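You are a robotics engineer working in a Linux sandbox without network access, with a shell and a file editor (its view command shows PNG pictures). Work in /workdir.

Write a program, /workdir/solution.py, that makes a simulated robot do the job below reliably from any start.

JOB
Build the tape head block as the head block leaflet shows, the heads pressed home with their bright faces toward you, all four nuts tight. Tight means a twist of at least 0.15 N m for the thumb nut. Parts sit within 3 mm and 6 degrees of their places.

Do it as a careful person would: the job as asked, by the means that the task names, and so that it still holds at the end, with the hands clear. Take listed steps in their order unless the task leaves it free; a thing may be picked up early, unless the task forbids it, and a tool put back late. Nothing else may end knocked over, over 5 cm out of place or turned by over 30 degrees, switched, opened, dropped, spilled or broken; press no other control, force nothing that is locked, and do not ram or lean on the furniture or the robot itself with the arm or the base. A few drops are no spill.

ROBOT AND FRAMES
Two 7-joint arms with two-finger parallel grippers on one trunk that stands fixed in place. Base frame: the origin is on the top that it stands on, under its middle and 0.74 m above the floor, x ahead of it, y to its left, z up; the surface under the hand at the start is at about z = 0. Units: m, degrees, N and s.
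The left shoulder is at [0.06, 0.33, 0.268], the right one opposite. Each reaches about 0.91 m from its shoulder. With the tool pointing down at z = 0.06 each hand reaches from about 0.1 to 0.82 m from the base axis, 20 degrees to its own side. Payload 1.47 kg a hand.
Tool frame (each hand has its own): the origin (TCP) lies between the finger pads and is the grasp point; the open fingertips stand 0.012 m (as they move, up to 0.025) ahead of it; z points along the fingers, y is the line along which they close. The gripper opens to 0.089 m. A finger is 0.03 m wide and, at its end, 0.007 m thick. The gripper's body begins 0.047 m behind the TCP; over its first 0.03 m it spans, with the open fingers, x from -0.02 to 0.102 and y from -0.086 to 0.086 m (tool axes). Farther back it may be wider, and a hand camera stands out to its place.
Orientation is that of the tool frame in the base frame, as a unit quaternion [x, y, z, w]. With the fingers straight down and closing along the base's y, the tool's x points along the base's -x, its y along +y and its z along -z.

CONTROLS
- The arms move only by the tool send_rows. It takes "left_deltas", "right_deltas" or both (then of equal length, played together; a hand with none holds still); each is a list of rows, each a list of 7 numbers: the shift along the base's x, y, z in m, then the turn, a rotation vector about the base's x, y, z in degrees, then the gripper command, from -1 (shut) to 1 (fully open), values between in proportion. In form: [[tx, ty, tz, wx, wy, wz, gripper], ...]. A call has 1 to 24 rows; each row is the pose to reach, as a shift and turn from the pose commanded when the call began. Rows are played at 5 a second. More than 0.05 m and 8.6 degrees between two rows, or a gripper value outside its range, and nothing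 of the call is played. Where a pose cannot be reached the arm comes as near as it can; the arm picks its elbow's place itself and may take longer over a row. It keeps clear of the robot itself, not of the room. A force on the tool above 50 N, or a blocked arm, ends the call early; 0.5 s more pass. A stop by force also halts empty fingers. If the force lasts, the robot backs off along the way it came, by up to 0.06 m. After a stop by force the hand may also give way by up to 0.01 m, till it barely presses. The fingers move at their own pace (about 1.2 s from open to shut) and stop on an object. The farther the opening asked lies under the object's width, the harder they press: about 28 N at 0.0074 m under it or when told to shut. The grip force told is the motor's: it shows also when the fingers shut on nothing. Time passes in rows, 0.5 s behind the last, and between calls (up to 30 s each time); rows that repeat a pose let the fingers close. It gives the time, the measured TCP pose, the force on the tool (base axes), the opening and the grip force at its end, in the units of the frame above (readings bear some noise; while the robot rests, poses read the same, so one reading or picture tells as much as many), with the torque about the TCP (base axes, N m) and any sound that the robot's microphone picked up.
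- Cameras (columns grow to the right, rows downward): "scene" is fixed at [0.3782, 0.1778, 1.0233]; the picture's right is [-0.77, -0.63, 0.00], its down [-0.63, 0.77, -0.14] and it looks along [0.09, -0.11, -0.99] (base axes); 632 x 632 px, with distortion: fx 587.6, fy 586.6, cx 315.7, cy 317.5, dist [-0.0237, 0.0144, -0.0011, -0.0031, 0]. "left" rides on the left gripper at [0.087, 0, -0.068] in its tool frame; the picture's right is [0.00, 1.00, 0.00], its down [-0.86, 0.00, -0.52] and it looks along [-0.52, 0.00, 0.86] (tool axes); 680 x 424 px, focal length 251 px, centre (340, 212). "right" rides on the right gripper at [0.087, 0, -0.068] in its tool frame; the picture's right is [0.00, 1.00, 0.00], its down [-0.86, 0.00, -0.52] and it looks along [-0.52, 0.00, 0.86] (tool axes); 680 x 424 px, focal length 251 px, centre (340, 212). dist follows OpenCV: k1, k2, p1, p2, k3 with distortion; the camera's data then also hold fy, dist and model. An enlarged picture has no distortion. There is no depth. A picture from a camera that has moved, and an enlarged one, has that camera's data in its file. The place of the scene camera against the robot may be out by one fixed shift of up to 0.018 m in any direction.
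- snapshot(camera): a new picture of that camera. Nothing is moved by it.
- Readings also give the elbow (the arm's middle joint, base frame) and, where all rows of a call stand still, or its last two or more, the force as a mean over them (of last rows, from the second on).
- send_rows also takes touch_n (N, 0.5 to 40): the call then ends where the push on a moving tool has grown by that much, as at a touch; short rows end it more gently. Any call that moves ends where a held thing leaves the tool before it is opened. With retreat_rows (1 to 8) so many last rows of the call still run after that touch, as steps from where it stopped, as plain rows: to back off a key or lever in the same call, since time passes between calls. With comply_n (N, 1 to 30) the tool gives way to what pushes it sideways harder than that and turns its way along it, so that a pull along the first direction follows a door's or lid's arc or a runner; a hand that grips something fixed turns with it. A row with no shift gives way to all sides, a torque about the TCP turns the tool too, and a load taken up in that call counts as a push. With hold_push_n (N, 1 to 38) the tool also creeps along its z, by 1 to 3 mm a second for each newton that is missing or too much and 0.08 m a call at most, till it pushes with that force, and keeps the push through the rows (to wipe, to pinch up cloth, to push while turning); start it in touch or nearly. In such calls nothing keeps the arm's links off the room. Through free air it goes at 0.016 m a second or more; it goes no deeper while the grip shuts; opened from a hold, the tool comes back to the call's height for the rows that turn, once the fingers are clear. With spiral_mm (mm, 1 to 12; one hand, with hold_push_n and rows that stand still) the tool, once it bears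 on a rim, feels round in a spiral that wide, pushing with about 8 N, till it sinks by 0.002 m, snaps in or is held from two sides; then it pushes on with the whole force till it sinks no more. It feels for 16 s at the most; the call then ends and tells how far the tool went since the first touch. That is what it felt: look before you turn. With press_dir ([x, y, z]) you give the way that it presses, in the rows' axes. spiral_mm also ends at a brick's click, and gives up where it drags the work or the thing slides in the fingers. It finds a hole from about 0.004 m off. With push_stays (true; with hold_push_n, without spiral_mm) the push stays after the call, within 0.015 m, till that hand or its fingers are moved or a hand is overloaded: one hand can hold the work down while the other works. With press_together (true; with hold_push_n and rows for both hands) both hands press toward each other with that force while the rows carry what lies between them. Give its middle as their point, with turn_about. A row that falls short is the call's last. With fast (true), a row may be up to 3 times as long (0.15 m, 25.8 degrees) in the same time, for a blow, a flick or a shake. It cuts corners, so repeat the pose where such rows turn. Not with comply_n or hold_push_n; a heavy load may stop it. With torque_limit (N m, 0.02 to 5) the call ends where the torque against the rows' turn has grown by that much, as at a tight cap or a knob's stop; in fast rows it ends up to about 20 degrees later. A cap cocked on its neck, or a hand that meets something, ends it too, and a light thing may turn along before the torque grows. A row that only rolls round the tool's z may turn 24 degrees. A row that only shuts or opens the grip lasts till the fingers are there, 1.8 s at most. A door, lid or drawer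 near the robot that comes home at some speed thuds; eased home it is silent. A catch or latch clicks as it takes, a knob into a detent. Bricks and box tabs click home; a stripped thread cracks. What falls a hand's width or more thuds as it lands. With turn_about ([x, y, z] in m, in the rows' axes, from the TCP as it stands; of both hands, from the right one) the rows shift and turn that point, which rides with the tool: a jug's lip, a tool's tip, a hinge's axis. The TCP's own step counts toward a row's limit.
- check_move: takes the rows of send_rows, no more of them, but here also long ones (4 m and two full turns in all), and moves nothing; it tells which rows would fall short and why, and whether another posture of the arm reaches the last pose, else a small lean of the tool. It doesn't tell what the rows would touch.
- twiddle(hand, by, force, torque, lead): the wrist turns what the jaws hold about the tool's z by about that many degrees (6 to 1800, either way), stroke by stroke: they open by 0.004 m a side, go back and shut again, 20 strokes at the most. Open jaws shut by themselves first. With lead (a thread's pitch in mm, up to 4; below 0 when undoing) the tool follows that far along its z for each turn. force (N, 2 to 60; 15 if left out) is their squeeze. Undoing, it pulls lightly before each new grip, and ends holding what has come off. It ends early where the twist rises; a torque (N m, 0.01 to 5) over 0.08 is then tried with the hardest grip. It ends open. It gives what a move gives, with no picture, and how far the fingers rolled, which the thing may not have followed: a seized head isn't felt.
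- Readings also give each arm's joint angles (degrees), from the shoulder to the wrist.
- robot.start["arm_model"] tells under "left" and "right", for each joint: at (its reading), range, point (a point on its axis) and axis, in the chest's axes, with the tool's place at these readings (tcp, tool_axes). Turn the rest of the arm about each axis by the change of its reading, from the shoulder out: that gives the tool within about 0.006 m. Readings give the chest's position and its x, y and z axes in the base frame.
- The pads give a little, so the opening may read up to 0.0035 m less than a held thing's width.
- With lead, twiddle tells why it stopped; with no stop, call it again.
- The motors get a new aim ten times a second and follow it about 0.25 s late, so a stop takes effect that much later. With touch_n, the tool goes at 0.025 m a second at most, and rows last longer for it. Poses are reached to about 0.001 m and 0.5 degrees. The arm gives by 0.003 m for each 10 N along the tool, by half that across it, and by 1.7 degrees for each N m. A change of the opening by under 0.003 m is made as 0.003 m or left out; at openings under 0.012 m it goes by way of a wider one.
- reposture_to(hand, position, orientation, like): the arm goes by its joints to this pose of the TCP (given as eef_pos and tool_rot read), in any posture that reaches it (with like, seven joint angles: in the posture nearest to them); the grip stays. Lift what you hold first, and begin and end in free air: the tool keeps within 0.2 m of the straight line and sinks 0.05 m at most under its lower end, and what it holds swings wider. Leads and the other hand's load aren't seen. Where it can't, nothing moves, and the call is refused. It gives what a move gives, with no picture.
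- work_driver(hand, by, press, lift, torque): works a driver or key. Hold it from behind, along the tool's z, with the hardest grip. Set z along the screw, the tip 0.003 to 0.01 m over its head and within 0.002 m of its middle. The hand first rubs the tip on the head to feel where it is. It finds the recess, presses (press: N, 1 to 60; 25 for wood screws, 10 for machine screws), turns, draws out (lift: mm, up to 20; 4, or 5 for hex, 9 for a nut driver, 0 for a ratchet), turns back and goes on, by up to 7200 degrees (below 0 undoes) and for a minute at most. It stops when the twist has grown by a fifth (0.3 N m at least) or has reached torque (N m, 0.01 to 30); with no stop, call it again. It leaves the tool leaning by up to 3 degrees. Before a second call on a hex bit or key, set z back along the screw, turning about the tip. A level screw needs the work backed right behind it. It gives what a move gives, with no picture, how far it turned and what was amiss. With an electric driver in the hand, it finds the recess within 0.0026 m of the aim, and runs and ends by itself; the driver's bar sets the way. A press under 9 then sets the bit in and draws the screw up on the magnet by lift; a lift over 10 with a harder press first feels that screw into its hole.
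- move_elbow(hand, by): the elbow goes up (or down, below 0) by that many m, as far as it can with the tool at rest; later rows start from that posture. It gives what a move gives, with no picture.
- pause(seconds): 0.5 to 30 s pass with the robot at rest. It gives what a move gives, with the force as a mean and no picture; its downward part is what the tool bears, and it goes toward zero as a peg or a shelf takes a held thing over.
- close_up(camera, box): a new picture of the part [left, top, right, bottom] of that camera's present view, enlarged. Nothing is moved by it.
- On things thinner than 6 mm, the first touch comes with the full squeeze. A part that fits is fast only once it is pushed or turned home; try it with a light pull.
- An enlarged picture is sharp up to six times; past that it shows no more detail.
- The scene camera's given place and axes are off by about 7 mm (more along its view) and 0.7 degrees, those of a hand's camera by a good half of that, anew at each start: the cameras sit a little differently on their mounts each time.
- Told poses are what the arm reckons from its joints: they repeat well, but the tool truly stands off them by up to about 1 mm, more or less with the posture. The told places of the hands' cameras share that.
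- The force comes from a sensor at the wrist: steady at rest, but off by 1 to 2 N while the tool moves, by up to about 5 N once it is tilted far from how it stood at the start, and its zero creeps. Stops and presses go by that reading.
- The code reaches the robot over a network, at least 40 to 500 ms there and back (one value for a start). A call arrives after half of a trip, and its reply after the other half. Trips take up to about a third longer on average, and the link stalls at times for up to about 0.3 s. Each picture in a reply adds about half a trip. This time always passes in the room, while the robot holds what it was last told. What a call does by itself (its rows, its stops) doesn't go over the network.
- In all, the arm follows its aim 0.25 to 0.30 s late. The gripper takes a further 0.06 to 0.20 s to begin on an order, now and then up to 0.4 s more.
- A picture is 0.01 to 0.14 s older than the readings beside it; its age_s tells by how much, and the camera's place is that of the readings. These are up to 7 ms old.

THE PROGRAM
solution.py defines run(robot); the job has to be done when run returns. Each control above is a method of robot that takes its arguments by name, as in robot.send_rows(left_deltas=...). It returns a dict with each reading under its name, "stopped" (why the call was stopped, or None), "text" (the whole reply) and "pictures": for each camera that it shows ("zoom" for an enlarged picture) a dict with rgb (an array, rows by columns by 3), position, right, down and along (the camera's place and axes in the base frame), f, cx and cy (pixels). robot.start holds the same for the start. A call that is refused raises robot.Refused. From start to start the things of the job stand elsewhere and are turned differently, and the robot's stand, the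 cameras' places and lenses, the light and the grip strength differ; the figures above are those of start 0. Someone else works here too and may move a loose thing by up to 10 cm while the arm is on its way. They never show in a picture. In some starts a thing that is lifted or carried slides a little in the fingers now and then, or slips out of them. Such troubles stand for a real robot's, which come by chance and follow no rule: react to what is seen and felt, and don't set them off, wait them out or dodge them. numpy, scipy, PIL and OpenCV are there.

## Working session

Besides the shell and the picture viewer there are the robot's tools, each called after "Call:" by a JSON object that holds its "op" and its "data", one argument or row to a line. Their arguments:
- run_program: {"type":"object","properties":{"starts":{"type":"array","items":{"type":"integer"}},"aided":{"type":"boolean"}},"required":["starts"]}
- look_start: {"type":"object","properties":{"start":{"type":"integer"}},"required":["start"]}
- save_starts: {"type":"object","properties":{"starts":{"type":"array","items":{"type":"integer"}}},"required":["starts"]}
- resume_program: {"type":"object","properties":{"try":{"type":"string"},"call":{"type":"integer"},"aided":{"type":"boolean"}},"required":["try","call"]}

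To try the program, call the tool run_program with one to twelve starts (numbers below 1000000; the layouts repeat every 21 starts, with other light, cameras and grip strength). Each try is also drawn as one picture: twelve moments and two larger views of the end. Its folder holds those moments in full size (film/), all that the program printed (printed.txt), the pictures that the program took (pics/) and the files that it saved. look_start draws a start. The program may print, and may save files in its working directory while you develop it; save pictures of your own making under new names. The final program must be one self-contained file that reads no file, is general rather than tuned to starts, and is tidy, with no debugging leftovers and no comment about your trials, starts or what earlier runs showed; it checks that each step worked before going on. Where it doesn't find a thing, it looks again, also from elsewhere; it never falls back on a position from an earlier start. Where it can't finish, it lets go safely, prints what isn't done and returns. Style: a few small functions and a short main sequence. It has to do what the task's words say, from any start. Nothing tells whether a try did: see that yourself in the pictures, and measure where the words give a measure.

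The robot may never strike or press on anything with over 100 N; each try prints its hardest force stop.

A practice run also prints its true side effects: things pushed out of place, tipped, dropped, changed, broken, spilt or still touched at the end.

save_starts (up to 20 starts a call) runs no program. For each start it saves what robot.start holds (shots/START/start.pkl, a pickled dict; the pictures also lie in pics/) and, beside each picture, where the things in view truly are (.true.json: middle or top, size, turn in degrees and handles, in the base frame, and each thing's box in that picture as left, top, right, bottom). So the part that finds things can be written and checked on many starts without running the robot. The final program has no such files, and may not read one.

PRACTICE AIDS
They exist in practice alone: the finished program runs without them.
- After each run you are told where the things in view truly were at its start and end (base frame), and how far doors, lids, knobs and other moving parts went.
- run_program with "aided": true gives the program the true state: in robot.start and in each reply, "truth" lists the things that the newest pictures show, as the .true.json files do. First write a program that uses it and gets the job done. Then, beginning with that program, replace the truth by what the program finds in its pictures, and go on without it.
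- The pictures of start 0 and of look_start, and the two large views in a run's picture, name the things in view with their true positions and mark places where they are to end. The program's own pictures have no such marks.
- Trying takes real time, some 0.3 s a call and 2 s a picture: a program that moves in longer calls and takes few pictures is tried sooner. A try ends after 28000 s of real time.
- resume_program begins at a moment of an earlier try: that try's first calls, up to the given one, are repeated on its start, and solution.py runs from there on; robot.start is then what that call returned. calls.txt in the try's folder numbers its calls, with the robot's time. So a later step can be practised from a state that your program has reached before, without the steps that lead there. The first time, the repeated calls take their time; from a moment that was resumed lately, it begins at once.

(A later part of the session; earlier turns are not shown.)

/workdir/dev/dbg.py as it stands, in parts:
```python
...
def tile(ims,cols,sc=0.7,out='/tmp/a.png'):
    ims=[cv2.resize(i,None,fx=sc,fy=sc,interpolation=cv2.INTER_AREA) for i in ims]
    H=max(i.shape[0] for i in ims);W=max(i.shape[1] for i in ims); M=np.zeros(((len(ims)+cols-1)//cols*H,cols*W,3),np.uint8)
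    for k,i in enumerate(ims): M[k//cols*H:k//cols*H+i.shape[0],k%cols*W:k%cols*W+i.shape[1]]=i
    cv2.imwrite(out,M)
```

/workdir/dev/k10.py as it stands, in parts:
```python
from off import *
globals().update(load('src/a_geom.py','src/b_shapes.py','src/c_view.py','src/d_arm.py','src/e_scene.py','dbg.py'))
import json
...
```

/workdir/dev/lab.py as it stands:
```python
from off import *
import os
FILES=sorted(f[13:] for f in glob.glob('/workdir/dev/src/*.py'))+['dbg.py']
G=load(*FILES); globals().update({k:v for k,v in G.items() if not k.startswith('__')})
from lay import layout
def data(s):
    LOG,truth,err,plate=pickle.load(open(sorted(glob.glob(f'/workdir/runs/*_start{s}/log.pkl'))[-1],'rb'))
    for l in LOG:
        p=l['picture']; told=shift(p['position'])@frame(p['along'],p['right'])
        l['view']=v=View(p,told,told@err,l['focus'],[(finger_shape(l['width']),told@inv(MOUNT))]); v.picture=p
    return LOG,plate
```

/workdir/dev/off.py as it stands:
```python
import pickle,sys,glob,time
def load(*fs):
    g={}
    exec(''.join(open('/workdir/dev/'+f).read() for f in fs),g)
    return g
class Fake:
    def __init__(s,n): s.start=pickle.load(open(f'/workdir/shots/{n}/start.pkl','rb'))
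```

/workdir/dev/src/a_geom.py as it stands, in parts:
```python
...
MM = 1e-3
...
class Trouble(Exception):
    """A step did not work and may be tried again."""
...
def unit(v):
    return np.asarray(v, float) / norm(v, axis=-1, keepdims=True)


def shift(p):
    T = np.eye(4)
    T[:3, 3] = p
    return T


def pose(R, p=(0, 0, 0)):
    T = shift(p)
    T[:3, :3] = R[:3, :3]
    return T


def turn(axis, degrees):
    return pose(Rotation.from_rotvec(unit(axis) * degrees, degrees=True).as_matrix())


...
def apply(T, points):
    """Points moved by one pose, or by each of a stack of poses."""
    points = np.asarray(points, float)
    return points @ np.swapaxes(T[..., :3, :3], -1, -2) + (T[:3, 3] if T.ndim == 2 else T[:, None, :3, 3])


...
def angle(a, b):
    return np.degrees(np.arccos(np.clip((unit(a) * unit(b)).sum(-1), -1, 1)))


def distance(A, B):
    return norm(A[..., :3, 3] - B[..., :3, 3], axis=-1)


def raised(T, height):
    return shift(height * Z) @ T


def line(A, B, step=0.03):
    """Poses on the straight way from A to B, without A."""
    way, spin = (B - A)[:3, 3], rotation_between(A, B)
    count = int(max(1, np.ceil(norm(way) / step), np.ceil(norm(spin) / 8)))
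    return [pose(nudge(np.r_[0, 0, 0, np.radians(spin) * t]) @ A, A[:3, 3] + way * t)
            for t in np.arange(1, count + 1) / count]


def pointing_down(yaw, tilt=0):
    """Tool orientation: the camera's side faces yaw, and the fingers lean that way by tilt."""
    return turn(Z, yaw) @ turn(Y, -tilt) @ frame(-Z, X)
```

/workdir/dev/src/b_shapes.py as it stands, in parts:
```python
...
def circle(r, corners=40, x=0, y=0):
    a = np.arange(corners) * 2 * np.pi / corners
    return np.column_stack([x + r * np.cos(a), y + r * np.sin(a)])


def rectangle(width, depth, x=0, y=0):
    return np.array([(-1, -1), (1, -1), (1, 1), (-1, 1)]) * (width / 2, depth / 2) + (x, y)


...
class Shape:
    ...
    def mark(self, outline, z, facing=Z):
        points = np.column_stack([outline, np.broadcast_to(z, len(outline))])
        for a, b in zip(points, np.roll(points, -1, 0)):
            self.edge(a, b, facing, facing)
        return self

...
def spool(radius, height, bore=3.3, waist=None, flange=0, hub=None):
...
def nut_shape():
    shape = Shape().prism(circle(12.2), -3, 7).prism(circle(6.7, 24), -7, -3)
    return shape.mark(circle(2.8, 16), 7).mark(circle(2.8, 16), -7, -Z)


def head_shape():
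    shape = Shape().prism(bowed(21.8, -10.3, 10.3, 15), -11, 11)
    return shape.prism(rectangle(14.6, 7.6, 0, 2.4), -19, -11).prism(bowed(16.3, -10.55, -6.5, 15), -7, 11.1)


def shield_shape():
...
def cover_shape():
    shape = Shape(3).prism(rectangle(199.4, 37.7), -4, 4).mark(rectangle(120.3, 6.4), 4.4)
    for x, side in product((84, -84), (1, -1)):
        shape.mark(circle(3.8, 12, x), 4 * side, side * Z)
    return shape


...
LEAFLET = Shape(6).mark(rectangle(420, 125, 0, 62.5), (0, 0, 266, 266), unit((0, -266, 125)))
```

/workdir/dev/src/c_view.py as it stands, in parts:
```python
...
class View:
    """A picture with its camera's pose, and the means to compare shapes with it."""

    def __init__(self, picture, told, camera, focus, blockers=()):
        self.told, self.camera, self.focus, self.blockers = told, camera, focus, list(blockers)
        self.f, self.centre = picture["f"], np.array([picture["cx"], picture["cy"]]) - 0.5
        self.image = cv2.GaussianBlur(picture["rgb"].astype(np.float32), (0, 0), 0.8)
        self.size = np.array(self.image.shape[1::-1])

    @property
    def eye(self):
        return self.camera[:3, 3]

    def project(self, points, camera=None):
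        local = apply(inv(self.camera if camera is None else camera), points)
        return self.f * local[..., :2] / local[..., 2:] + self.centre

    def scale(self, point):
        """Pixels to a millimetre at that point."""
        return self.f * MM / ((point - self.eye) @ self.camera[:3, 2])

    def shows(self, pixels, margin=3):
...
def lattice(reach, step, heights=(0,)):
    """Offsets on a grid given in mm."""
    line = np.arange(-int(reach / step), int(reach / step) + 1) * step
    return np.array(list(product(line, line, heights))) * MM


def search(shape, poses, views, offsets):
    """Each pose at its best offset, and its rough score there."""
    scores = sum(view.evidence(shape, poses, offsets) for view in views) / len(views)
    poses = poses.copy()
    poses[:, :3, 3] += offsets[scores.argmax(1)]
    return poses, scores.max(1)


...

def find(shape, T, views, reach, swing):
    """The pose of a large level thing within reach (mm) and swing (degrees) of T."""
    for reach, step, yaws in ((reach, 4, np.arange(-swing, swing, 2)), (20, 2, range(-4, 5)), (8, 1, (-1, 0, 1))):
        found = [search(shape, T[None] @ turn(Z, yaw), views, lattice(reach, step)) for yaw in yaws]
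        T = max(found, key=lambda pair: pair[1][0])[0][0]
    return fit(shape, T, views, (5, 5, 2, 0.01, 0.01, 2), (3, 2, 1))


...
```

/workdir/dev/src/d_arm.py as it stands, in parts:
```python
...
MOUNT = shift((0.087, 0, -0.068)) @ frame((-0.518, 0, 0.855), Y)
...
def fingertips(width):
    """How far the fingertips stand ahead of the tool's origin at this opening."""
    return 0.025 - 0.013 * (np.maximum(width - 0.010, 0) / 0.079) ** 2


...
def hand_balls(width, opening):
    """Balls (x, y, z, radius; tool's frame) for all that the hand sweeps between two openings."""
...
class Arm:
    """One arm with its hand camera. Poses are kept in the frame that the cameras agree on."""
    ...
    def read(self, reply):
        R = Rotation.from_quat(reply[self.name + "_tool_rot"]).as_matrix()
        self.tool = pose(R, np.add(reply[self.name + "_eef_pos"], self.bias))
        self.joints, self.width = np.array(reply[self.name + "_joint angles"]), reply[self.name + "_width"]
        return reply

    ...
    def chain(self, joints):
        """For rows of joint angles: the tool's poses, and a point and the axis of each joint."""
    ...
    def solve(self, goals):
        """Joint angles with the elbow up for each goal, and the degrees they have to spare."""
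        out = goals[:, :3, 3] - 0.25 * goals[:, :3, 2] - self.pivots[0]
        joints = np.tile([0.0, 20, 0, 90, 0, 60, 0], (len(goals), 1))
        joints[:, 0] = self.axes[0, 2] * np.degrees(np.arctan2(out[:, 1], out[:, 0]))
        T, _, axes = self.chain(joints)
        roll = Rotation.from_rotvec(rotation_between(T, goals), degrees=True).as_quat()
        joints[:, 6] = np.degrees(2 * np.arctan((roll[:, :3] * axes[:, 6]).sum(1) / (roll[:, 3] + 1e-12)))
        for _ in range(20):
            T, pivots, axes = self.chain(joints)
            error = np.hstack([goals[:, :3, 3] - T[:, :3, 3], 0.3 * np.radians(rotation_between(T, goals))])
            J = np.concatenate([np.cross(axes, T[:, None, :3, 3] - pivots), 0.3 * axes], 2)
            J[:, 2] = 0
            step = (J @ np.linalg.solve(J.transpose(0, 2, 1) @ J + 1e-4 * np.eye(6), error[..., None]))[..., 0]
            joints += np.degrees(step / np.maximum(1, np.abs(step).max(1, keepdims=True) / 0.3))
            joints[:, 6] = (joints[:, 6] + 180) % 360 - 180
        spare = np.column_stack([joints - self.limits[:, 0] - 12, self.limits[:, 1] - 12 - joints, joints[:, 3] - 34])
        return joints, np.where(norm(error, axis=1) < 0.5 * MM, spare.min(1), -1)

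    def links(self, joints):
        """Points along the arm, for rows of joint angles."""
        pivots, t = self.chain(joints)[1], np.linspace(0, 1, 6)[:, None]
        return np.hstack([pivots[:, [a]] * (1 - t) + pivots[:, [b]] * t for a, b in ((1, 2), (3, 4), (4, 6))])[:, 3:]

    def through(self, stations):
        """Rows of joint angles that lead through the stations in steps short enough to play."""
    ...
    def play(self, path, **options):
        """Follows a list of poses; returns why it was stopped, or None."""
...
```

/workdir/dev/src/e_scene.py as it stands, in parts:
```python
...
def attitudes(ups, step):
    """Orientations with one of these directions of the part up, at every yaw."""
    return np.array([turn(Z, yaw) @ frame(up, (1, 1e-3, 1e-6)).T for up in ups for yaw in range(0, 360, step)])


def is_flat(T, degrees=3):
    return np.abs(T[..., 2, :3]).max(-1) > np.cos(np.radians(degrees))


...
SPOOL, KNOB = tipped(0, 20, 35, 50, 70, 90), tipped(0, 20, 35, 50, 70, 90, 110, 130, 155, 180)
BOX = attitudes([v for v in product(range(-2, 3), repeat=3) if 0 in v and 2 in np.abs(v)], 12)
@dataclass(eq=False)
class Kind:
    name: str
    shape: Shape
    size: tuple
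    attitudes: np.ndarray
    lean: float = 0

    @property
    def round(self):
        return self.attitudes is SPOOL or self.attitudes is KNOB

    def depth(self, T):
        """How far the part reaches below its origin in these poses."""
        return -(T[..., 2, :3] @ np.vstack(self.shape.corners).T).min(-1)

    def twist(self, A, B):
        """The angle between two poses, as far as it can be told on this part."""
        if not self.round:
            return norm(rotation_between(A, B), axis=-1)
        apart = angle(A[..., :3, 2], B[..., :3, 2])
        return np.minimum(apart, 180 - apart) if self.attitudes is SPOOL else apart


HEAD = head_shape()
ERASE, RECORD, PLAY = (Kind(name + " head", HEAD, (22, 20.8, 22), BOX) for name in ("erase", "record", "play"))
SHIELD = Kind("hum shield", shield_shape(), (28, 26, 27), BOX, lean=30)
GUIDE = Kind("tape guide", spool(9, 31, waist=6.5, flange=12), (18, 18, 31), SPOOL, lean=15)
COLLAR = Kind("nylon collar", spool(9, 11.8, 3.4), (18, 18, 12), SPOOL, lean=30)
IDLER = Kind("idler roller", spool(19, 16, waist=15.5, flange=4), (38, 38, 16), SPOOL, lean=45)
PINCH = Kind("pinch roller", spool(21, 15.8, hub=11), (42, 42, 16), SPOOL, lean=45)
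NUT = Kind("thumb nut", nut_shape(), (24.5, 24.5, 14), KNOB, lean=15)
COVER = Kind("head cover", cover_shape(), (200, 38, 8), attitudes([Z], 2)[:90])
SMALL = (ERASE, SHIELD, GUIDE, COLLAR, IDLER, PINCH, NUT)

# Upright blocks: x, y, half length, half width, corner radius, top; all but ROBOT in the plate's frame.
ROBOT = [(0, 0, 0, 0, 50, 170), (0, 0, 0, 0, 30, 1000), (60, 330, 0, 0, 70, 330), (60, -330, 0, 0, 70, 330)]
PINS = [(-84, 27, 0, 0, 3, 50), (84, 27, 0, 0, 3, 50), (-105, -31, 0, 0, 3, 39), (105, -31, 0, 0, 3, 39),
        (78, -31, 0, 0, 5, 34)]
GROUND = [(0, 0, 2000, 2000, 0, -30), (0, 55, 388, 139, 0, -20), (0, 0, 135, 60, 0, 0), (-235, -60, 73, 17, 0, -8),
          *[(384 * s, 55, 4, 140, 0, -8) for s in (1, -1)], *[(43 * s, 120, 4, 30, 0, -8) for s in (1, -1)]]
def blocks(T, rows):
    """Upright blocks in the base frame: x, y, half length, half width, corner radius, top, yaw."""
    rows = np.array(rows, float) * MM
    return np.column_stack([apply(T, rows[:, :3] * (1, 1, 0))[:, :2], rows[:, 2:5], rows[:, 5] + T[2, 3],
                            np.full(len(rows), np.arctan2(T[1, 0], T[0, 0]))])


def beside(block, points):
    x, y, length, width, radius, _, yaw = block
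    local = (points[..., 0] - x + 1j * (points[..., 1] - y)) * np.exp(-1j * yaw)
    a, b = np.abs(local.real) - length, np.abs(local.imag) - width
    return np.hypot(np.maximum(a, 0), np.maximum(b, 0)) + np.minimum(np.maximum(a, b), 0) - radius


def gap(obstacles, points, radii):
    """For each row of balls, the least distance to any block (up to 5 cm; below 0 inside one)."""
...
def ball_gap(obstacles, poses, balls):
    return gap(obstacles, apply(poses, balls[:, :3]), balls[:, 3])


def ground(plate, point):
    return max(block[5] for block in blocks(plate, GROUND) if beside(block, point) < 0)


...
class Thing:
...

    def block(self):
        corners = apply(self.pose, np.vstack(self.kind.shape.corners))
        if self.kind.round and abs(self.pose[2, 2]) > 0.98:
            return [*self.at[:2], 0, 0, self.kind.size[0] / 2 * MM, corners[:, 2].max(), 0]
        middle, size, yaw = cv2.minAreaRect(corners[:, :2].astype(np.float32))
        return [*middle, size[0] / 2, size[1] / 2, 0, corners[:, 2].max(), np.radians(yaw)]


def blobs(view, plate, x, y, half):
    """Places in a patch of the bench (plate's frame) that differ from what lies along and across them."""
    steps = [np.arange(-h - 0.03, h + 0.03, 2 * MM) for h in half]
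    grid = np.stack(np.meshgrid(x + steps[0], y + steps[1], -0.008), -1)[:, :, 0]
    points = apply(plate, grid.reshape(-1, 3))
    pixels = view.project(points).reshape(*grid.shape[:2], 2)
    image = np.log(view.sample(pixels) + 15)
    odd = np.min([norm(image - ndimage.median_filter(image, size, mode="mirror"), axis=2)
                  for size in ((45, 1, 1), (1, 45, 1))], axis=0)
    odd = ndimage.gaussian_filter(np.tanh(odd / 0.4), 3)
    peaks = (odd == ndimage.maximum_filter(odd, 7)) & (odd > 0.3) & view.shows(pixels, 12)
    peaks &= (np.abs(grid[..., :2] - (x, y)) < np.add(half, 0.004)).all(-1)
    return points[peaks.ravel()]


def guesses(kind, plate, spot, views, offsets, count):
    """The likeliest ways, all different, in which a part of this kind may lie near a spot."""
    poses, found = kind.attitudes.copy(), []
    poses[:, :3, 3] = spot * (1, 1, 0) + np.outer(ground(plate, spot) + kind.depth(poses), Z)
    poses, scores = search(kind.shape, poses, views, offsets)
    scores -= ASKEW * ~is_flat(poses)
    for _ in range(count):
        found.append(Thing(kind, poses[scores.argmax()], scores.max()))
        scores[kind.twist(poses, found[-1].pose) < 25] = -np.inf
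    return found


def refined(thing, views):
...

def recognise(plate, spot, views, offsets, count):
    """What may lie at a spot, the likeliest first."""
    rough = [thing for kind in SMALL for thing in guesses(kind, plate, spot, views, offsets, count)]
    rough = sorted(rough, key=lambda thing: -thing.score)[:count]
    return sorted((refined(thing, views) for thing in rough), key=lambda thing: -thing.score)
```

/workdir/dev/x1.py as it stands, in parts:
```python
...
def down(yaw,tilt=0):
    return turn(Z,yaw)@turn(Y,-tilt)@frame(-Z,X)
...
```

```bash
cd /workdir/dev; python3 - <<'E'
def sub(f,a,b):
    s=open(f).read(); assert a in s,(f,a); open(f,'w').write(s.replace(a,b))
sub('src/b_shapes.py','''rectangle(199.4, 37.7), -4, 4).mark(rectangle(120.3, 6.4), 4.4)
    for x, side in product((84, -84), (1, -1)):
        shape.mark(circle(3.8, 12, x),''','''rectangle(37.7, 199.4), -4, 4).mark(rectangle(6.4, 120.3), 4.4)
    for y, side in product((84, -84), (1, -1)):
        shape.mark(circle(3.8, 12, 0, y),''')
sub('src/c_view.py','''def find(shape, T, views, reach, swing):''','''def find(shape, T, views, reach, swing, heights=(0,)):''')
sub('src/c_view.py','''search(shape, T[None] @ turn(Z, yaw), views, lattice(reach, step)) for yaw in yaws]
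        T = max(found, key=lambda pair: pair[1][0])[0][0]''','''search(shape, T[None] @ turn(Z, yaw), views, lattice(reach, step, heights)) for yaw in yaws]
        T, heights = max(found, key=lambda pair: pair[1][0])[0][0], np.divide(heights, 3)''')
s=open('src/e_scene.py').read()
a=s.index('HEAD = head_shape()'); b=s.index('SMALL = (')
s=s[:a]+'''HEAD = head_shape()
ERASE, RECORD, PLAY = (Kind(name + " head", HEAD, (22, 20.8, 22), BOX, bite=5, lean=0, push=25)
                       for name in ("erase", "record", "play"))
SHIELD = Kind("hum shield", shield_shape(), (28, 26, 27), BOX, bite=6, lean=30, push=20)
GUIDE = Kind("tape guide", spool(9, 31, waist=6.5, flange=12), (18, 18, 31), SPOOL, bite=6, lean=15)
COLLAR = Kind("nylon collar", spool(9, 11.8, 3.4), (18, 18, 12), SPOOL, bite=3, lean=30)
IDLER = Kind("idler roller", spool(19, 16, waist=15.5, flange=4), (38, 38, 16), SPOOL, bite=6, lean=45)
PINCH = Kind("pinch roller", spool(21, 15.8, hub=11), (42, 42, 16), SPOOL, bite=5, lean=45)
NUT = Kind("thumb nut", nut_shape(), (24.5, 24.5, 14), KNOB, bite=-1, lean=15)
COVER = Kind("head cover", cover_shape(), (38, 200, 8), attitudes([Z], 2)[:90], bite=2, lean=0)
'''+s[b:]
s=s.replace('''class Kind:
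''','''class Kind:
    """A sort of part. To fit it, the fingertips reach bite (mm) past its middle and push (N) it home;
    let go while leaning by lean (degrees) or less, it comes to stand upright."""
''').replace("    lean: float = 0\n","    bite: float\n    lean: float\n    push: float = 10\n")
s=s.replace('def guesses(kind, plate, spot,','def guesses(kind, spot,').replace("may lie near a spot.","may rest near a spot.").replace("spot * (1, 1, 0) + np.outer(ground(plate, spot) + kind.depth(poses), Z)","spot + np.outer(kind.depth(poses), Z)")
s=s.replace("def recognise(plate, spot,","def recognise(kinds, spot,").replace("for kind in SMALL for thing in guesses(kind, plate, spot,","for kind in kinds for thing in guesses(kind, spot,")
s=s.replace("What may lie at a spot, the likeliest first.","The likeliest thing that rests near a spot.").replace("return sorted((refined(thing, views) for thing in rough), key=lambda thing: -thing.score)","return max((refined(thing, views) for thing in rough), key=lambda thing: thing.score)")
s=s.replace('''def ground(plate, point):
    return max(block[5] for block in blocks(plate, GROUND) if beside(block, point) < 0)''','''def ground(plate, point):
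    """The spot on the bench, tray or plate under a point."""
    return np.r_[point[:2], max(block[5] for block in blocks(plate, GROUND) if beside(block, point) < 0)]''')
s=s.replace("return points[peaks.ravel()]","return [ground(plate, point) for point in points[peaks.ravel()]]")
s=s.replace('''    def block(self):''','''    @property
    def sure(self):
        return self.score > 18 and self.share > 0.55

    def block(self):''')
open('src/e_scene.py','w').write(s)
E
cat > src/f_room.py <<'E'


def looking(spot, yaw, tilt, above=0, away=0.25):
    """The tool's pose that shows a spot from so far away, so many degrees above the picture's middle."""
    return shift(spot) @ pointing_down(yaw, tilt) @ pose(MOUNT) @ shift(-away * turn(X, above)[:3, 2]) @ inv(MOUNT)


class Room:
    """What is known of the bench: the plate, the leaflet, and the parts, loose or fitted."""

    def __init__(self):
        self.plate, self.leaflet, self.loose, self.fitted = None, None, [], []

    def furniture(self, arm):
        """The fixed blocks, and one for the other arm at rest. What has not been seen yet counts as tall."""
        robot = blocks(np.eye(4), ROBOT + [(170, -380 * arm.side, 90, 0, 90, 900)])
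        if self.plate is None:
            return np.vstack([robot, blocks(np.eye(4), [(0, 0, 2000, 2000, 0, 280)])])
        steps = [(0, 95 + 3.9 * i, 215, 98 - 3.9 * i, 0, 16.7 * (i + 1)) for i in range(16)]
        return np.vstack([robot, blocks(self.plate, GROUND + PINS), blocks(self.leaflet, steps)])

    def obstacles(self, arm, but=None):
        return np.vstack([self.furniture(arm)] + [t.block() for t in self.loose + self.fitted if t is not but])

    def arm_gap(self, arm, joints):
        return gap(self.furniture(arm), arm.links(joints), 0.055)

    def reach(self, arm, goals):
        """The degrees that the joints have to spare at each goal; below 0 where the arm cannot go."""
        joints, spare = arm.solve(goals)
        return np.where(self.arm_gap(arm, joints) > 0, spare, -1)

    def travel(self, arm, goal):
        """Takes the hand to the goal: up as far as needed, across with room to spare, and down."""
        lifts, balls, obstacles = np.array([0, 0.03, 0.06, 0.1, 0.16, 0.25]), arm.balls(), self.obstacles(arm)
        firsts, lasts = (np.array([raised(T, lift) for lift in lifts]) for T in (arm.aim, goal))
        starts, (ends, spare) = arm.solve(firsts)[0], arm.solve(lasts)
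        starts[:, 6] += 360 * np.rint((arm.joints[6] - starts[:, 6]) / 360)
        hub = arm.solve(shift(arm.pivots[0] + (0.35, -0.22 * arm.side, 0.06))[None] @ pointing_down(0))[0]
        ways = product(([], list(hub)), np.flatnonzero(distance(arm.chain(starts)[0], firsts) < 2 * MM),
                       np.flatnonzero(spare > -5))
        most, path = 0.002, None
        for via, i, j in sorted(ways, key=lambda way: 0.25 * len(way[0]) + lifts[way[1]] + lifts[way[2]]):
            joints = arm.through([starts[i], *via, ends[j]])
            across = arm.chain(joints)[0]
            free = min(ball_gap(obstacles, across, balls).min(), self.arm_gap(arm, joints).min() + 0.012)
            if free > most:
                most, path = free, [*line(arm.aim, firsts[i]), *across[1:-1], lasts[j], *line(lasts[j], goal)]
            if free > 0.015:
                break
        if path is None:
            raise Trouble(f"there is no free way for the {arm.name} hand")
        if arm.play(path) or distance(arm.tool, goal) > 0.008:
            raise Trouble(f"the {arm.name} hand did not get where it was sent")

    def viewpoints(self, arm, spot, count, slant=40, away=0.19, yaws=range(0, 360, 30)):
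        """Tool poses that show a spot at about that slant, from as many sides as can be."""
        options = list(product(yaws, (-15, 0, 15, 30, 45), (0, 20), (away, away + 0.06, away + 0.13)))
        goals = np.array([looking(spot, *option) for option in options])
        rays, (_, tilts, aboves, ranges) = (goals @ MOUNT)[:, :3, 3] - spot, np.transpose(options)
        sight, obstacles = spot + rays[:, None] * np.linspace(0.2, 1, 17)[:, None], self.obstacles(arm)
        good = (self.reach(arm, goals) > 3) & (ball_gap(obstacles, goals, arm.balls()) > 0.025)
        cost = 10 * ranges + np.abs(tilts) / 100 + aboves * away / 8 + np.abs(angle(rays, Z) - slant) / 12
        cost = np.where(good, cost + 300 * np.maximum(0, 0.01 - gap(obstacles, sight, 0)), np.inf)
        if not good.any():
            raise Trouble("no view of the place can be had")
        for _ in range(count):
            best = cost.argmin()
            yield goals[best]
            cost += 4 * np.exp(-angle(rays, rays[best]) / 25)
E
sed -i 's/np.where(norm(error, axis=1) < 0.5 \* MM, spare.min(1), -1)/np.where(norm(error, axis=1) < 0.5 * MM, spare.min(1), -90)/' src/d_arm.py
cat > src/g_grasp.py <<'E'


# ---------------------------------------------------------------- grasps

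PLAY_ROOM, HOVER = 0.009, 0.045
TILTS = np.arange(-45, 61, 15)
LEANS = np.array([turn(Y, a) for a in range(0, 360, 15)])


@dataclass
class Grasp:
    """A way to take a thing. With a tilt it is set down so on the bench; with none it goes on the plate."""
    cost: float
    arm: Arm
    thing: Thing
    hold: np.ndarray
    width: float
    tilt: float | None


def jaw_lines(thing):
    """Frames in the part whose y is a line that the jaws can close along."""
    if not thing.kind.round:
        return [turn(Z, a) for a in range(0, 360, 90)] + [turn(X, 90), turn(X, -90)]
    up = thing.pose[2, :3]
    if abs(up[2]) > 0.99:
        return [turn(Z, a) for a in range(0, 360, 15)]
    level = turn(Z, np.degrees(np.arctan2(up[1], up[0])))
    return [level, level @ turn(Z, 180), level @ turn(X, 90), level @ turn(X, -90)]


def holds(thing, side):
    """The part's poses in jaws that close along one line, its width there, their cost, and which suit fitting."""
    kind = thing.kind
    span = np.vstack(kind.shape.corners) @ side[:3, 1]
    width, depths, asides = np.ptp(span), sorted({-3, 0, 2.5, 5, kind.bite}), (0, -4, 4, -8, 8)
    tip, options = fingertips(width), np.array(list(product(depths, asides)))
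    places = [shift((aside * MM, span.min() + width / 2, depth * MM - tip)) for depth, aside in options]
    poses = inv(side @ LEANS[:, None] @ np.array(places)).reshape(-1, 4, 4)
    depth, aside = np.tile(options, (len(LEANS), 1)).T
    face = np.minimum(np.abs(side[:3, :3].T) @ kind.size / 2, 15 if not kind.round else 20) * (1, 0, 1) * MM
    face[0] *= not kind.round or abs(side[2, 1])
    patch = apply(poses @ side, np.array(list(product(np.linspace(-1, 1, 8), [0], np.linspace(-1, 1, 8)))) * face)
    padded = ((np.abs(patch[..., 0]) < 0.0135) & (patch[..., 2] < tip - 1.5 * MM)).mean(1)
    square = (poses[:, 2, 2] < -0.99) & (depth == kind.bite) & (aside == 0)
    square &= thing.pose[2, 2] > 0.995 and (kind.round or abs(side[0, 1]) > 0.9)
    return poses, width, np.where(padded > 0.4, 4 * (1 - padded) + np.abs(aside) / 16, np.inf), square


def settings(kind, poses, balls):
    """For each way of holding the part: the best tilt for setting it down, and what that costs."""
    tools = np.array([pointing_down(0, tilt) for tilt in TILTS])
    parts = tools[:, None] @ poses
    lean = angle(parts[..., 2, :3], Z)
    lean = np.minimum(lean, 180 - lean) if kind.attitudes is SPOOL else lean
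    lying = np.abs(lean - 90) < 1 if kind.round else is_flat(parts, 1)
    cost = np.select([lean < kind.lean + 1, lean > 179, lying], [lean / 20, 16, 8], np.inf)
    hand = (apply(tools, balls[:, :3])[..., 2] - balls[:, 3]).min(1)
    fall = (parts[..., 2, 3] - kind.depth(parts) - hand[:, None]) / MM
    cost += np.where(fall < (3 if kind.lean else -1), np.maximum(0, fall + 2) / 3, np.inf) + (TILTS[:, None] / 70) ** 2
    return TILTS[cost.argmin(0)], cost.min(0)


def way_out(tools):
    """The steepest way up that runs between the jaws."""
    jaws = tools[..., :3, 1]
    return unit(Z - jaws * jaws[..., 2:])


def best_grasp(room, arms, thing, to_fit, whim):
    """The best grasp of a loose thing, or None. After a failure, whim makes for another choice."""
    found = []
    for side in jaw_lines(thing):
        poses, width, cost, square = holds(thing, side)
        tools, balls = thing.pose @ inv(poses), hand_balls(width, width + PLAY_ROOM)
        tilts, setting = settings(thing.kind, poses, balls)
        cost = np.where(square & to_fit, -4, cost + setting) + 2 * (1 + tools[:, 2, 2])
        keep = np.isfinite(cost) & (tools[:, 2, 2] < -0.45) & (np.abs(tools[:, 2, 1]) < 0.55) & (width < 0.06)
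        if keep.any():
            free = ball_gap(room.obstacles(arms[0], thing), tools[keep], balls) / MM
            found += [(c + 3 / f + whim * np.random.random(), hold, width, None if s and to_fit else t)
                      for c, f, hold, s, t in zip(cost[keep], free, poses[keep], square[keep], tilts[keep]) if f > 0.8]
    best = None
    found.sort(key=lambda option: option[0])
    for start, arm in product(range(0, len(found), 200), arms):
        options = found[start:start + 200]
        if best and best.cost < options[0][0]:
            break
        tools = thing.pose @ inv([option[1] for option in options])
        spare = np.minimum(room.reach(arm, tools), room.reach(arm, raised(tools, 2 * HOVER)) + 4)
        cost = [option[0] for option in options] + np.where(spare > 0, 3 * np.exp(-np.abs(spare) / 8), np.inf)
        cost += 2 * (arm is not arms[0])
        if cost.min() < (best.cost if best else np.inf):
            best = Grasp(cost.min(), arm, thing, *options[cost.argmin()][1:])
    return best


def bench_goal(room, arm, tilt, shoulder):
    """The tool's pose that sets its load down on the free bench; one that lies has its top to that shoulder."""
    goals = []
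    for x, y, yaw in product((-0.1, -0.03, 0.04, 0.11), (-0.17, -0.23), range(0, 360, 15)):
        part = pointing_down(yaw, tilt) @ arm.load.pose
        spot = apply(room.plate, (x, y, -0.03)) + arm.load.kind.depth(part) * Z
        goals.append(shift(spot - part[:3, 3]) @ pointing_down(yaw, tilt))
    goals, obstacles = np.array(goals), room.obstacles(arm)
    parts, obstacles = goals @ arm.load.pose, obstacles[obstacles[:, 5] > room.plate[2, 3] - 0.028]
    free = np.minimum(ball_gap(obstacles, goals, arm.balls()), gap(obstacles, parts[:, None, :3, 3], 0.015))
    spare = np.minimum(room.reach(arm, goals), room.reach(arm, raised(goals, 2 * HOVER)))
    cost = -100 * free - np.minimum(spare, 30) / 10 + 3 * distance(goals, arm.tool)
    cost -= 4 * (parts[:, :2, 2] * unit(shoulder[:2] - parts[:, :2, 3])).sum(1)
    cost[(free < 0.005) | (spare < 0)] = np.inf
    if np.isinf(cost.min()):
        raise Trouble("there is no free place on the bench")
    return goals[cost.argmin()]


def seat_goal(room, arm, seat):
    """The tool's pose that has its load on the seat, turned so that the fingers have most room."""
    kind, hold = arm.load.kind, arm.load.pose
    yaws = range(0, 360, 15) if kind.round else (0, 180) if kind is COVER else (0,)
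    goals = np.array([seat @ turn(Z, yaw) @ inv(hold) for yaw in yaws])
    free = ball_gap(room.obstacles(arm), goals, hand_balls(arm.width, arm.width + PLAY_ROOM))
    return yaws[np.argmax(np.minimum(free / MM, 6) + np.minimum(room.reach(arm, goals), 50) / 10)]
E
cat > k14.py <<'E'
from lab import *
def things(s):
    f=f'/workdir/dev/things{s}.pkl'
    LOG,plate=data(s); K={k.name:k for k in (*SMALL,RECORD,PLAY,COVER)}
    if not os.path.exists(f):
        out=[]
        for i in range(19):
            ls=[l for l in LOG if l.get('spot')==i]; V=[l['view'] for l in ls]
            if V:
                k=recognise(SMALL,ground(plate,ls[0]['rough'][1][:3,3]),V,lattice(12,1.5,range(-10,13,2)),16)
                if k.sure: out.append((k.kind.name,k.pose))
        V=[l['view'] for l in LOG if l['tag']=='over']
        out.append((COVER.name,find(COVER.shape,plate@shift([0,0.12,-0.004]),V,160,90,(-24,-12,0))))
        pickle.dump((out,find(LEAFLET,plate@shift([0,0.24,-0.03]),V,160,20)),open(f,'wb'))
    out,Lf=pickle.load(open(f,'rb')); room=Room(); room.plate=plate; room.leaflet=Lf; room.loose=[Thing(K[n],T) for n,T in out]
    return room
def tell(g):
    if not g: return 'NONE'
    T=g.thing.pose@inv(g.hold); P=None if g.tilt is None else pointing_down(0,g.tilt)@g.hold
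    return f"{g.arm.name} cost {g.cost:.1f} w{g.width*1e3:.0f} tilt {angle(T[:3,2],-Z):.0f} camz {T[2,0]:.2f} s {g.hold[0,3]*1e3:.0f} d {(fingertips(g.width)-g.hold[2,3])*1e3:.1f} put {g.tilt} -> {None if P is None else round(angle(P[:3,2],Z))}"
if __name__=='__main__':
  r=Fake(0); L=Arm(r,'left',1); R=Arm(r,'right',-1)
  for s in map(int,sys.argv[1:]):
    room=things(s); print('==',s,len(room.loose))
    for t in room.loose:
        t0=time.time(); g=best_grasp(room,[L,R],t,True,0); print(t.kind.name[:7],(t.at*1e3).round(),round(angle(t.pose[:3,2],Z)),tell(g),f'{time.time()-t0:.1f}s')
E
export OMP_NUM_THREADS=1; python3 k14.py 128 135 > /tmp/o1 2>&1 & python3 k14.py 133 136 > /tmp/o2 2>&1; wait; cat /tmp/o1 /tmp/o2 | cut -c1-150
```

```text
== 128 15
pinch r [207.  45.  17.] 0 left cost -2.0 w42 tilt 0 camz -0.00 s 0 d 5.0 put None -> None 0.8s
idler r [ 736. -116.   18.] 0 right cost 0.1 w38 tilt 0 camz 0.00 s -0 d 6.0 put None -> None 1.1s
tape gu [ 620. -170.   26.] 0 right cost -1.7 w18 tilt 0 camz 0.00 s 0 d 6.0 put None -> None 1.1s
hum shi [153.  -9.  23.] 0 left cost -3.2 w28 tilt 0 camz 0.00 s -0 d 6.0 put None -> None 0.4s
thumb n [295. -20.  17.] 0 left cost -3.6 w24 tilt 0 camz 0.00 s 0 d -1.0 put None -> None 0.9s
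thumb n [ 737. -168.   17.] 0 right cost -1.4 w24 tilt 0 camz 0.00 s 0 d -1.0 put None -> None 0.9s
thumb n [120.  89.  11.] 48 right cost 5.7 w24 tilt 33 camz -0.55 s 4 d 2.5 put 0 -> 15 0.2s
tape gu [ 336. -102.   25.] 0 left cost -3.7 w18 tilt 0 camz 0.00 s 0 d 6.0 put None -> None 1.2s
nylon c [ 792. -127.   15.] 0 right cost 6.1 w18 tilt 15 camz 0.26 s -8 d 2.5 put 15 -> 0 1.7s
thumb n [ 523. -185.   17.] 0 left cost -3.5 w24 tilt 0 camz 0.00 s -0 d -1.0 put None -> None 0.9s
nylon c [235. -42.  16.] 0 left cost -3.0 w18 tilt 0 camz 0.00 s -0 d 3.0 put None -> None 1.3s
erase h [807.  88.  16.] 40 NONE 0.2s
play he [825. -21.  20.] 90 left cost 12.8 w30 tilt 45 camz 0.71 s -8 d 2.5 put 45 -> 90 0.2s
record  [655.   7.  20.] 90 left cost 4.2 w22 tilt 30 camz -0.50 s 4 d 0.0 put 60 -> 0 0.3s
head co [ 465. -127.   23.] 0 left cost -3.7 w38 tilt 0 camz 0.00 s -0 d 2.0 put None -> None 0.2s
== 135 15
pinch r [251.  45.  17.] 0 left cost -2.6 w42 tilt 0 camz 0.00 s -0 d 5.0 put None -> None 0.8s
hum shi [316. 109.  13.] 90 left cost 5.1 w26 tilt 0 camz 0.00 s 0 d 5.0 put 60 -> 30 0.3s
idler r [ 741. -111.   17.] 0 left cost 3.8 w38 tilt 30 camz 0.50 s -8 d 2.5 put 30 -> 0 1.4s
tape gu [ 665. -164.   24.] 0 right cost -1.7 w18 tilt 0 camz -0.00 s -0 d 6.0 put None -> None 1.2s
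tape gu [ 427. -172.   25.] 0 left cost -2.4 w18 tilt 0 camz -0.00 s 0 d 6.0 put None -> None 1.1s
record  [825. -27.  20.] 92 NONE 0.1s
play he [819.  55.  19.] 90 left cost 11.9 w30 tilt 30 camz 0.50 s -4 d 0.0 put 30 -> 90 0.3s
erase h [793. -92.  18.] 90 left cost 13.3 w30 tilt 45 camz 0.71 s -8 d 2.5 put 45 -> 90 0.3s
thumb n [702. -40.  16.] 0 right cost -1.1 w24 tilt 0 camz -0.00 s -0 d -1.0 put None -> None 0.9s
thumb n [ 311. -102.   16.] 0 left cost -3.6 w24 tilt 0 camz -0.00 s -0 d -1.0 put None -> None 0.9s
thumb n [ 561. -199.   15.] 0 right cost -1.6 w24 tilt 0 camz 0.00 s 0 d -1.0 put None -> None 0.8s
thumb n [109. -58.  16.] 0 left cost -3.5 w24 tilt 0 camz -0.00 s -0 d -1.0 put None -> None 0.8s
nylon c [545.  92.   8.] 90 left cost 3.9 w18 tilt 0 camz -0.00 s -8 d 2.5 put 60 -> 30 0.3s
nylon c [210.  -9.  16.] 0 left cost -3.0 w18 tilt 0 camz 0.00 s -0 d 3.0 put None -> None 1.1s
head co [ 462. -127.   23.] 0 left cost -3.8 w38 tilt 0 camz -0.00 s -0 d 2.0 put None -> None 0.2s
== 133 15
pinch r [205.  43.  17.] 0 left cost -2.0 w42 tilt 0 camz 0.00 s 0 d 5.0 put None -> None 0.9s
hum shi [137.  56.  23.] 0 right cost -1.5 w28 tilt 0 camz -0.00 s -0 d 6.0 put None -> None 0.3s
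idler r [ 703. -110.   17.] 0 right cost -0.7 w38 tilt 0 camz -0.00 s -0 d 6.0 put None -> None 1.1s
tape gu [ 538. -181.   24.] 0 left cost -3.4 w18 tilt 0 camz -0.00 s -0 d 6.0 put None -> None 1.1s
tape gu [ 274. -155.   25.] 0 left cost -3.7 w18 tilt 0 camz 0.00 s -0 d 6.0 put None -> None 1.1s
play he [828. -38.  20.] 90 right cost 14.3 w30 tilt 30 camz 0.50 s -0 d 0.0 put 30 -> 90 0.2s
erase h [645.  54.  32.] 0 left cost -3.5 w22 tilt 0 camz -0.00 s -0 d 5.0 put None -> None 0.3s
thumb n [ 608. -122.   16.] 0 left cost -2.4 w24 tilt 0 camz -0.00 s 0 d -1.0 put None -> None 0.9s
thumb n [140. -22.  16.] 0 left cost -3.3 w24 tilt 0 camz -0.00 s -0 d -1.0 put None -> None 0.9s
nylon c [ 708. -174.   15.] 0 right cost -1.0 w18 tilt 0 camz -0.00 s -0 d 3.0 put None -> None 1.2s
thumb n [ 423. -200.   16.] 0 left cost -3.6 w24 tilt 0 camz -0.00 s -0 d -1.0 put None -> None 0.9s
thumb n [772.  12.  16.] 0 left cost 4.4 w24 tilt 30 camz 0.50 s -8 d 2.5 put 30 -> 0 0.9s
nylon c [229. -11.  15.] 0 left cost -2.8 w18 tilt 0 camz 0.00 s 0 d 3.0 put None -> None 1.0s
record  [746. -34.  19.] 90 left cost 11.3 w22 tilt 15 camz 0.26 s -0 d 2.5 put 15 -> 90 0.3s
head co [ 463. -129.   23.] 0 left cost -3.8 w38 tilt 0 camz -0.00 s -0 d 2.0 put None -> None 0.2s
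== 136 15
pinch r [254.  47.  17.] 0 left cost -2.5 w42 tilt 0 camz 0.00 s 0 d 5.0 put None -> None 0.8s
record  [827. -66.  19.] 90 right cost 13.9 w30 tilt 30 camz 0.50 s -4 d 0.0 put 30 -> 90 0.2s
idler r [649.  -7.  17.] 0 left cost -2.8 w38 tilt 0 camz -0.00 s -0 d 6.0 put None -> None 1.2s
tape gu [ 519. -175.   24.] 0 left cost -3.3 w18 tilt 0 camz -0.00 s 0 d 6.0 put None -> None 1.1s
tape gu [ 433. -182.   25.] 0 left cost -3.7 w18 tilt 0 camz 0.00 s -0 d 6.0 put None -> None 1.1s
erase h [ 746. -141.   18.] 90 left cost 12.5 w22 tilt 30 camz 0.50 s -4 d 0.0 put 30 -> 90 0.3s
hum shi [211. -87.  23.] 0 left cost -3.6 w28 tilt 0 camz 0.00 s -0 d 6.0 put None -> None 0.4s
thumb n [ 797. -119.   15.] 0 right cost 5.8 w24 tilt 15 camz 0.26 s -8 d 2.5 put 15 -> 0 1.2s
play he [710.  20.  19.] 90 left cost 11.5 w30 tilt 15 camz -0.26 s 8 d 5.0 put -15 -> 90 0.2s
thumb n [ 636. -113.   16.] 0 right cost -1.7 w24 tilt 0 camz -0.00 s 0 d -1.0 put None -> None 0.8s
nylon c [218. -45.  16.] 0 left cost -3.2 w18 tilt 0 camz 0.00 s 0 d 3.0 put None -> None 1.1s
nylon c [740. -59.  16.] 0 left cost 4.6 w18 tilt 30 camz 0.50 s -8 d 2.5 put 30 -> 0 1.7s
thumb n [ 321. -142.   17.] 0 left cost -3.7 w24 tilt 0 camz -0.00 s 0 d -1.0 put None -> None 0.8s
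thumb n [125.  53.  16.] 0 left cost -1.5 w24 tilt 0 camz 0.00 s -0 d -1.0 put None -> None 0.8s
head co [ 466. -128.   22.] 0 left cost -3.7 w38 tilt 0 camz -0.00 s -0 d 2.0 put None -> None 0.2s
```

```bash
cd /workdir/dev; python3 - <<'E'
s=open('src/g_grasp.py').read()
a=s.index('def holds'); b=s.index('def settings')
s=s[:a]+'''def contact(kind, side):
    """The part's width along the y of that frame, and points where both pads can bear on it."""
    corners = np.vstack(kind.shape.corners) @ side[:3, :3]
    low, high = corners[:, 1].min(), corners[:, 1].max()
    ends = corners[corners[:, 1] < low + 0.4 * MM], corners[corners[:, 1] > high - 0.4 * MM]
    box = np.clip([np.max([end.min(0) for end in ends], 0), np.min([end.max(0) for end in ends], 0)], -0.016, 0.016)
    x, _, z = np.linspace(*box, 8).T
    return high - low, np.array(list(product(x, [(low + high) / 2], z)))


def holds(thing, side):
    """The part's poses in jaws that close along one line, its width there, their cost, and which suit fitting."""
    kind, (width, patch) = thing.kind, contact(thing.kind, side)
    tip, options = fingertips(width), list(product({-3, 0, 2.5, 5, 8, kind.bite}, (0, -4, 4, -8, 8, -12, 12)))
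    places = [shift((aside * MM, patch[0, 1], depth * MM - tip)) for depth, aside in options]
    poses = inv(side @ LEANS[:, None] @ np.array(places)).reshape(-1, 4, 4)
    depth, aside = np.tile(options, (len(LEANS), 1)).T
    patch = apply(poses @ side, patch)
    padded = ((np.abs(patch[..., 0]) < 0.014) & (patch[..., 2] < tip - MM)).mean(1)
    square = (poses[:, 2, 2] < -0.99) & (depth == kind.bite) & (aside == 0)
    square &= thing.pose[2, 2] > 0.995 and (kind.round or abs(side[0, 1]) > 0.9)
    return poses, width, np.where(padded > 0.3, 6 * (1 - padded) ** 2 + (aside / 10) ** 2, np.inf), square


'''+s[b:]
open('src/g_grasp.py','w').write(s)
E
cat > k15.py <<'E'
from k14 import *
r=Fake(0); L=Arm(r,'left',1); R=Arm(r,'right',-1)
for s,name in ((128,'erase'),(135,'record'),(133,'play')):
    room=things(s); t=[t for t in room.loose if t.kind.name.startswith(name)][0]; print(s,name,t.pose.round(2)[:3].tolist(),tell(best_grasp(room,[L,R],t,True,0)))
    for side in jaw_lines(t):
        poses,width,cost,sq=holds(t,side); tools=t.pose@inv(poses); balls=hand_balls(width,width+PLAY_ROOM); tilts,st=settings(t.kind,poses,balls)
        free=ball_gap(room.obstacles(L,t),tools,balls)*1e3; n=len(poses)//24
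        for i in range(24):
            sl=slice(i*n,i*n+n); T=tools[i*n]
            if T[2,2]>-0.3 or abs(T[2,1])>0.7 or T[2,0]<-0.1: continue
            ok=np.isfinite(cost[sl])
            print('  w',round(width*1e3),'z',T[:3,2].round(2),'roll',T[2,1].round(2),'free',free[sl][ok].max().round(1),'with put',free[sl][ok&np.isfinite(st[sl])].max(initial=-99).round(1),'reach',[room.reach(a,tools[sl]).max().round() for a in (L,R)])
E
python3 k15.py | sed 's/np.float64//g'
```

```text
128 erase [[1.0, 0.05, -0.0, 0.81], [-0.04, 0.76, -0.65, 0.09], [-0.03, 0.64, 0.76, 0.02]] NONE
  w 21 z [ 0.    0.65 -0.76] roll 0.64 free -5.2 with put -5.2 reach [(-90.0), (-90.0)]
  w 21 z [-0.26  0.63 -0.73] roll 0.64 free -6.2 with put -6.2 reach [(-90.0), (-90.0)]
  w 21 z [-0.5   0.58 -0.64] roll 0.64 free -5.9 with put -5.9 reach [(-90.0), (-90.0)]
  w 21 z [-0.7   0.49 -0.52] roll 0.64 free -9.7 with put -9.7 reach [(-90.0), (-90.0)]
  w 21 z [-0.86  0.36 -0.35] roll 0.64 free -12.2 with put -12.2 reach [(-90.0), (-90.0)]
  w 22 z [-0.04 -0.08 -1.  ] roll 0.03 free 9.4 with put 9.4 reach [(-90.0), (-90.0)]
  w 22 z [-0.05 -0.34 -0.94] roll 0.03 free 11.5 with put 11.5 reach [(-90.0), (-90.0)]
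  w 22 z [-0.05 -0.57 -0.82] roll 0.03 free 11.6 with put 11.6 reach [(-90.0), (-90.0)]
  w 22 z [-0.05 -0.76 -0.64] roll 0.03 free 10.6 with put 10.6 reach [(-90.0), (-90.0)]
  w 22 z [-0.05 -0.9  -0.42] roll 0.03 free 10.4 with put 10.4 reach [(-90.0), (-90.0)]
  w 21 z [ 0.    0.65 -0.76] roll -0.64 free -5.2 with put -5.2 reach [(-90.0), (-90.0)]
  w 21 z [ 0.26  0.61 -0.75] roll -0.64 free -6.0 with put -6.0 reach [(-90.0), (-12.0)]
  w 21 z [ 0.5   0.54 -0.68] roll -0.64 free -5.7 with put -5.7 reach [(3.0), (21.0)]
  w 21 z [ 0.71  0.43 -0.56] roll -0.64 free -5.4 with put -5.4 reach [(33.0), (29.0)]
  w 21 z [ 0.87  0.29 -0.41] roll -0.64 free -9.3 with put -9.3 reach [(44.0), (-1.0)]
  w 22 z [-0.04 -0.08 -1.  ] roll -0.03 free 9.4 with put 9.4 reach [(-90.0), (-90.0)]
  w 22 z [-0.03  0.18 -0.98] roll -0.03 free 7.6 with put 7.6 reach [(-90.0), (-90.0)]
  w 22 z [-0.01  0.43 -0.9 ] roll -0.03 free 8.2 with put 8.2 reach [(-90.0), (-90.0)]
  w 22 z [ 0.    0.65 -0.76] roll -0.03 free 8.2 with put 8.2 reach [(-90.0), (-90.0)]
  w 22 z [ 0.02  0.82 -0.57] roll -0.03 free 6.6 with put 6.6 reach [(-90.0), (-1.0)]
  w 22 z [ 0.03  0.94 -0.34] roll -0.03 free 2.6 with put 2.6 reach [(-90.0), (-1.0)]
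135 record [[0.38, -0.21, -0.9, 0.82], [-0.82, 0.37, -0.43, -0.03], [0.42, 0.91, -0.03, 0.02]] left cost 15.7 w22 tilt 30 camz 0.27 s -4 d -3.0 put 15 -> 90
  w 22 z [ 0.21 -0.37 -0.91] roll -0.42 free 4.0 with put 4.0 reach [(-90.0), (-90.0)]
  w 22 z [-0.03 -0.47 -0.88] roll -0.42 free 2.1 with put 2.1 reach [(-90.0), (-90.0)]
  w 22 z [-0.27 -0.53 -0.8 ] roll -0.42 free 0.4 with put 0.4 reach [(-90.0), (-90.0)]
  w 22 z [-0.49 -0.56 -0.66] roll -0.42 free -0.2 with put -0.2 reach [(-90.0), (-90.0)]
  w 22 z [-0.68 -0.56 -0.48] roll -0.42 free -0.6 with put -0.6 reach [(-90.0), (-90.0)]
  w 22 z [ 0.21 -0.37 -0.91] roll 0.42 free 4.0 with put 4.0 reach [(-90.0), (-90.0)]
  w 22 z [ 0.43 -0.24 -0.87] roll 0.42 free 1.4 with put 1.4 reach [(11.0), (-90.0)]
  w 22 z [ 0.63 -0.1  -0.77] roll 0.42 free 0.2 with put 0.2 reach [(22.0), (27.0)]
  w 22 z [ 0.78  0.04 -0.62] roll 0.42 free -0.3 with put -0.3 reach [(21.0), (33.0)]
  w 22 z [ 0.88  0.19 -0.43] roll 0.42 free -0.7 with put -0.7 reach [(19.0), (22.0)]
  w 30 z [ 0.21 -0.37 -0.91] roll -0.03 free -0.4 with put -0.4 reach [(-90.0), (-90.0)]
  w 30 z [ 0.3  -0.57 -0.77] roll -0.03 free -0.3 with put -0.3 reach [(-2.0), (-90.0)]
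  w 30 z [ 0.37 -0.73 -0.57] roll -0.03 free 0.2 with put 0.2 reach [(12.0), (-90.0)]
  w 30 z [ 0.41 -0.84 -0.34] roll -0.03 free -0.5 with put -0.5 reach [(13.0), (-90.0)]
  w 30 z [-0.01  0.09 -1.  ] roll -0.03 free 0.3 with put 0.3 reach [(-90.0), (-90.0)]
  w 30 z [ 0.1  -0.14 -0.98] roll -0.03 free 0.9 with put 0.9 reach [(-90.0), (-90.0)]
  w 30 z [-0.01  0.09 -1.  ] roll 0.03 free 0.3 with put 0.3 reach [(-90.0), (-90.0)]
  w 30 z [-0.12  0.32 -0.94] roll 0.03 free 0.8 with put 0.8 reach [(-90.0), (-90.0)]
  w 30 z [-0.22  0.53 -0.82] roll 0.03 free 0.9 with put 0.9 reach [(-90.0), (-1.0)]
  w 30 z [-0.31  0.7  -0.64] roll 0.03 free 0.8 with put 0.8 reach [(-90.0), (-1.0)]
  w 30 z [-0.38  0.82 -0.42] roll 0.03 free 0.2 with put 0.2 reach [(-90.0), (-1.0)]
133 play [[-0.88, -0.0, -0.48, 0.83], [-0.48, -0.0, 0.88, -0.04], [-0.0, 1.0, 0.0, 0.02]] left cost 9.5 w22 tilt 45 camz 0.71 s -0 d -3.0 put -45 -> 0
  w 22 z [ 0.  0. -1.] roll 0.0 free 1.9 with put 1.9 reach [(-90.0), (-90.0)]
  w 22 z [-0.12  0.23 -0.97] roll 0.0 free 0.1 with put 0.1 reach [(-90.0), (-90.0)]
  w 22 z [-0.24  0.44 -0.87] roll 0.0 free -0.2 with put -0.2 reach [(-90.0), (-90.0)]
  w 22 z [-0.34  0.62 -0.71] roll 0.0 free -1.4 with put -1.4 reach [(-90.0), (-1.0)]
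  w 22 z [-0.41  0.76 -0.5 ] roll 0.0 free -2.2 with put -2.2 reach [(-90.0), (-1.0)]
  w 22 z [ 0.  0. -1.] roll -0.0 free 1.9 with put 1.9 reach [(-90.0), (-90.0)]
  w 22 z [ 0.12 -0.23 -0.97] roll -0.0 free 1.2 with put 1.2 reach [(-90.0), (-90.0)]
  w 22 z [ 0.24 -0.44 -0.87] roll -0.0 free 1.3 with put 1.3 reach [(-90.0), (-90.0)]
  w 22 z [ 0.34 -0.62 -0.71] roll -0.0 free 0.9 with put 0.9 reach [(6.0), (-90.0)]
  w 22 z [ 0.41 -0.76 -0.5 ] roll -0.0 free -0.6 with put -0.6 reach [(14.0), (-90.0)]
  w 30 z [ 0.  0. -1.] roll 0.0 free 1.9 with put 1.9 reach [(-90.0), (-90.0)]
  w 30 z [-0.23 -0.12 -0.97] roll 0.0 free 0.9 with put 0.9 reach [(-90.0), (-90.0)]
  w 30 z [-0.44 -0.24 -0.87] roll 0.0 free 1.1 with put 1.1 reach [(-90.0), (-90.0)]
  w 30 z [-0.62 -0.34 -0.71] roll 0.0 free 0.7 with put 0.7 reach [(-90.0), (-90.0)]
  w 30 z [-0.76 -0.41 -0.5 ] roll 0.0 free 0.8 with put 0.8 reach [(-90.0), (-90.0)]
  w 30 z [ 0.  0. -1.] roll -0.0 free 1.9 with put 1.9 reach [(-90.0), (-90.0)]
  w 30 z [ 0.23  0.12 -0.97] roll -0.0 free 3.5 with put 3.5 reach [(-90.0), (-90.0)]
  w 30 z [ 0.44  0.24 -0.87] roll -0.0 free 2.3 with put 2.3 reach [(-90.0), (27.0)]
  w 30 z [ 0.62  0.34 -0.71] roll -0.0 free 4.2 with put 4.2 reach [(-90.0), (36.0)]
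  w 30 z [ 0.76  0.41 -0.5 ] roll -0.0 free 4.5 with put 4.5 reach [(-90.0), (26.0)]
```

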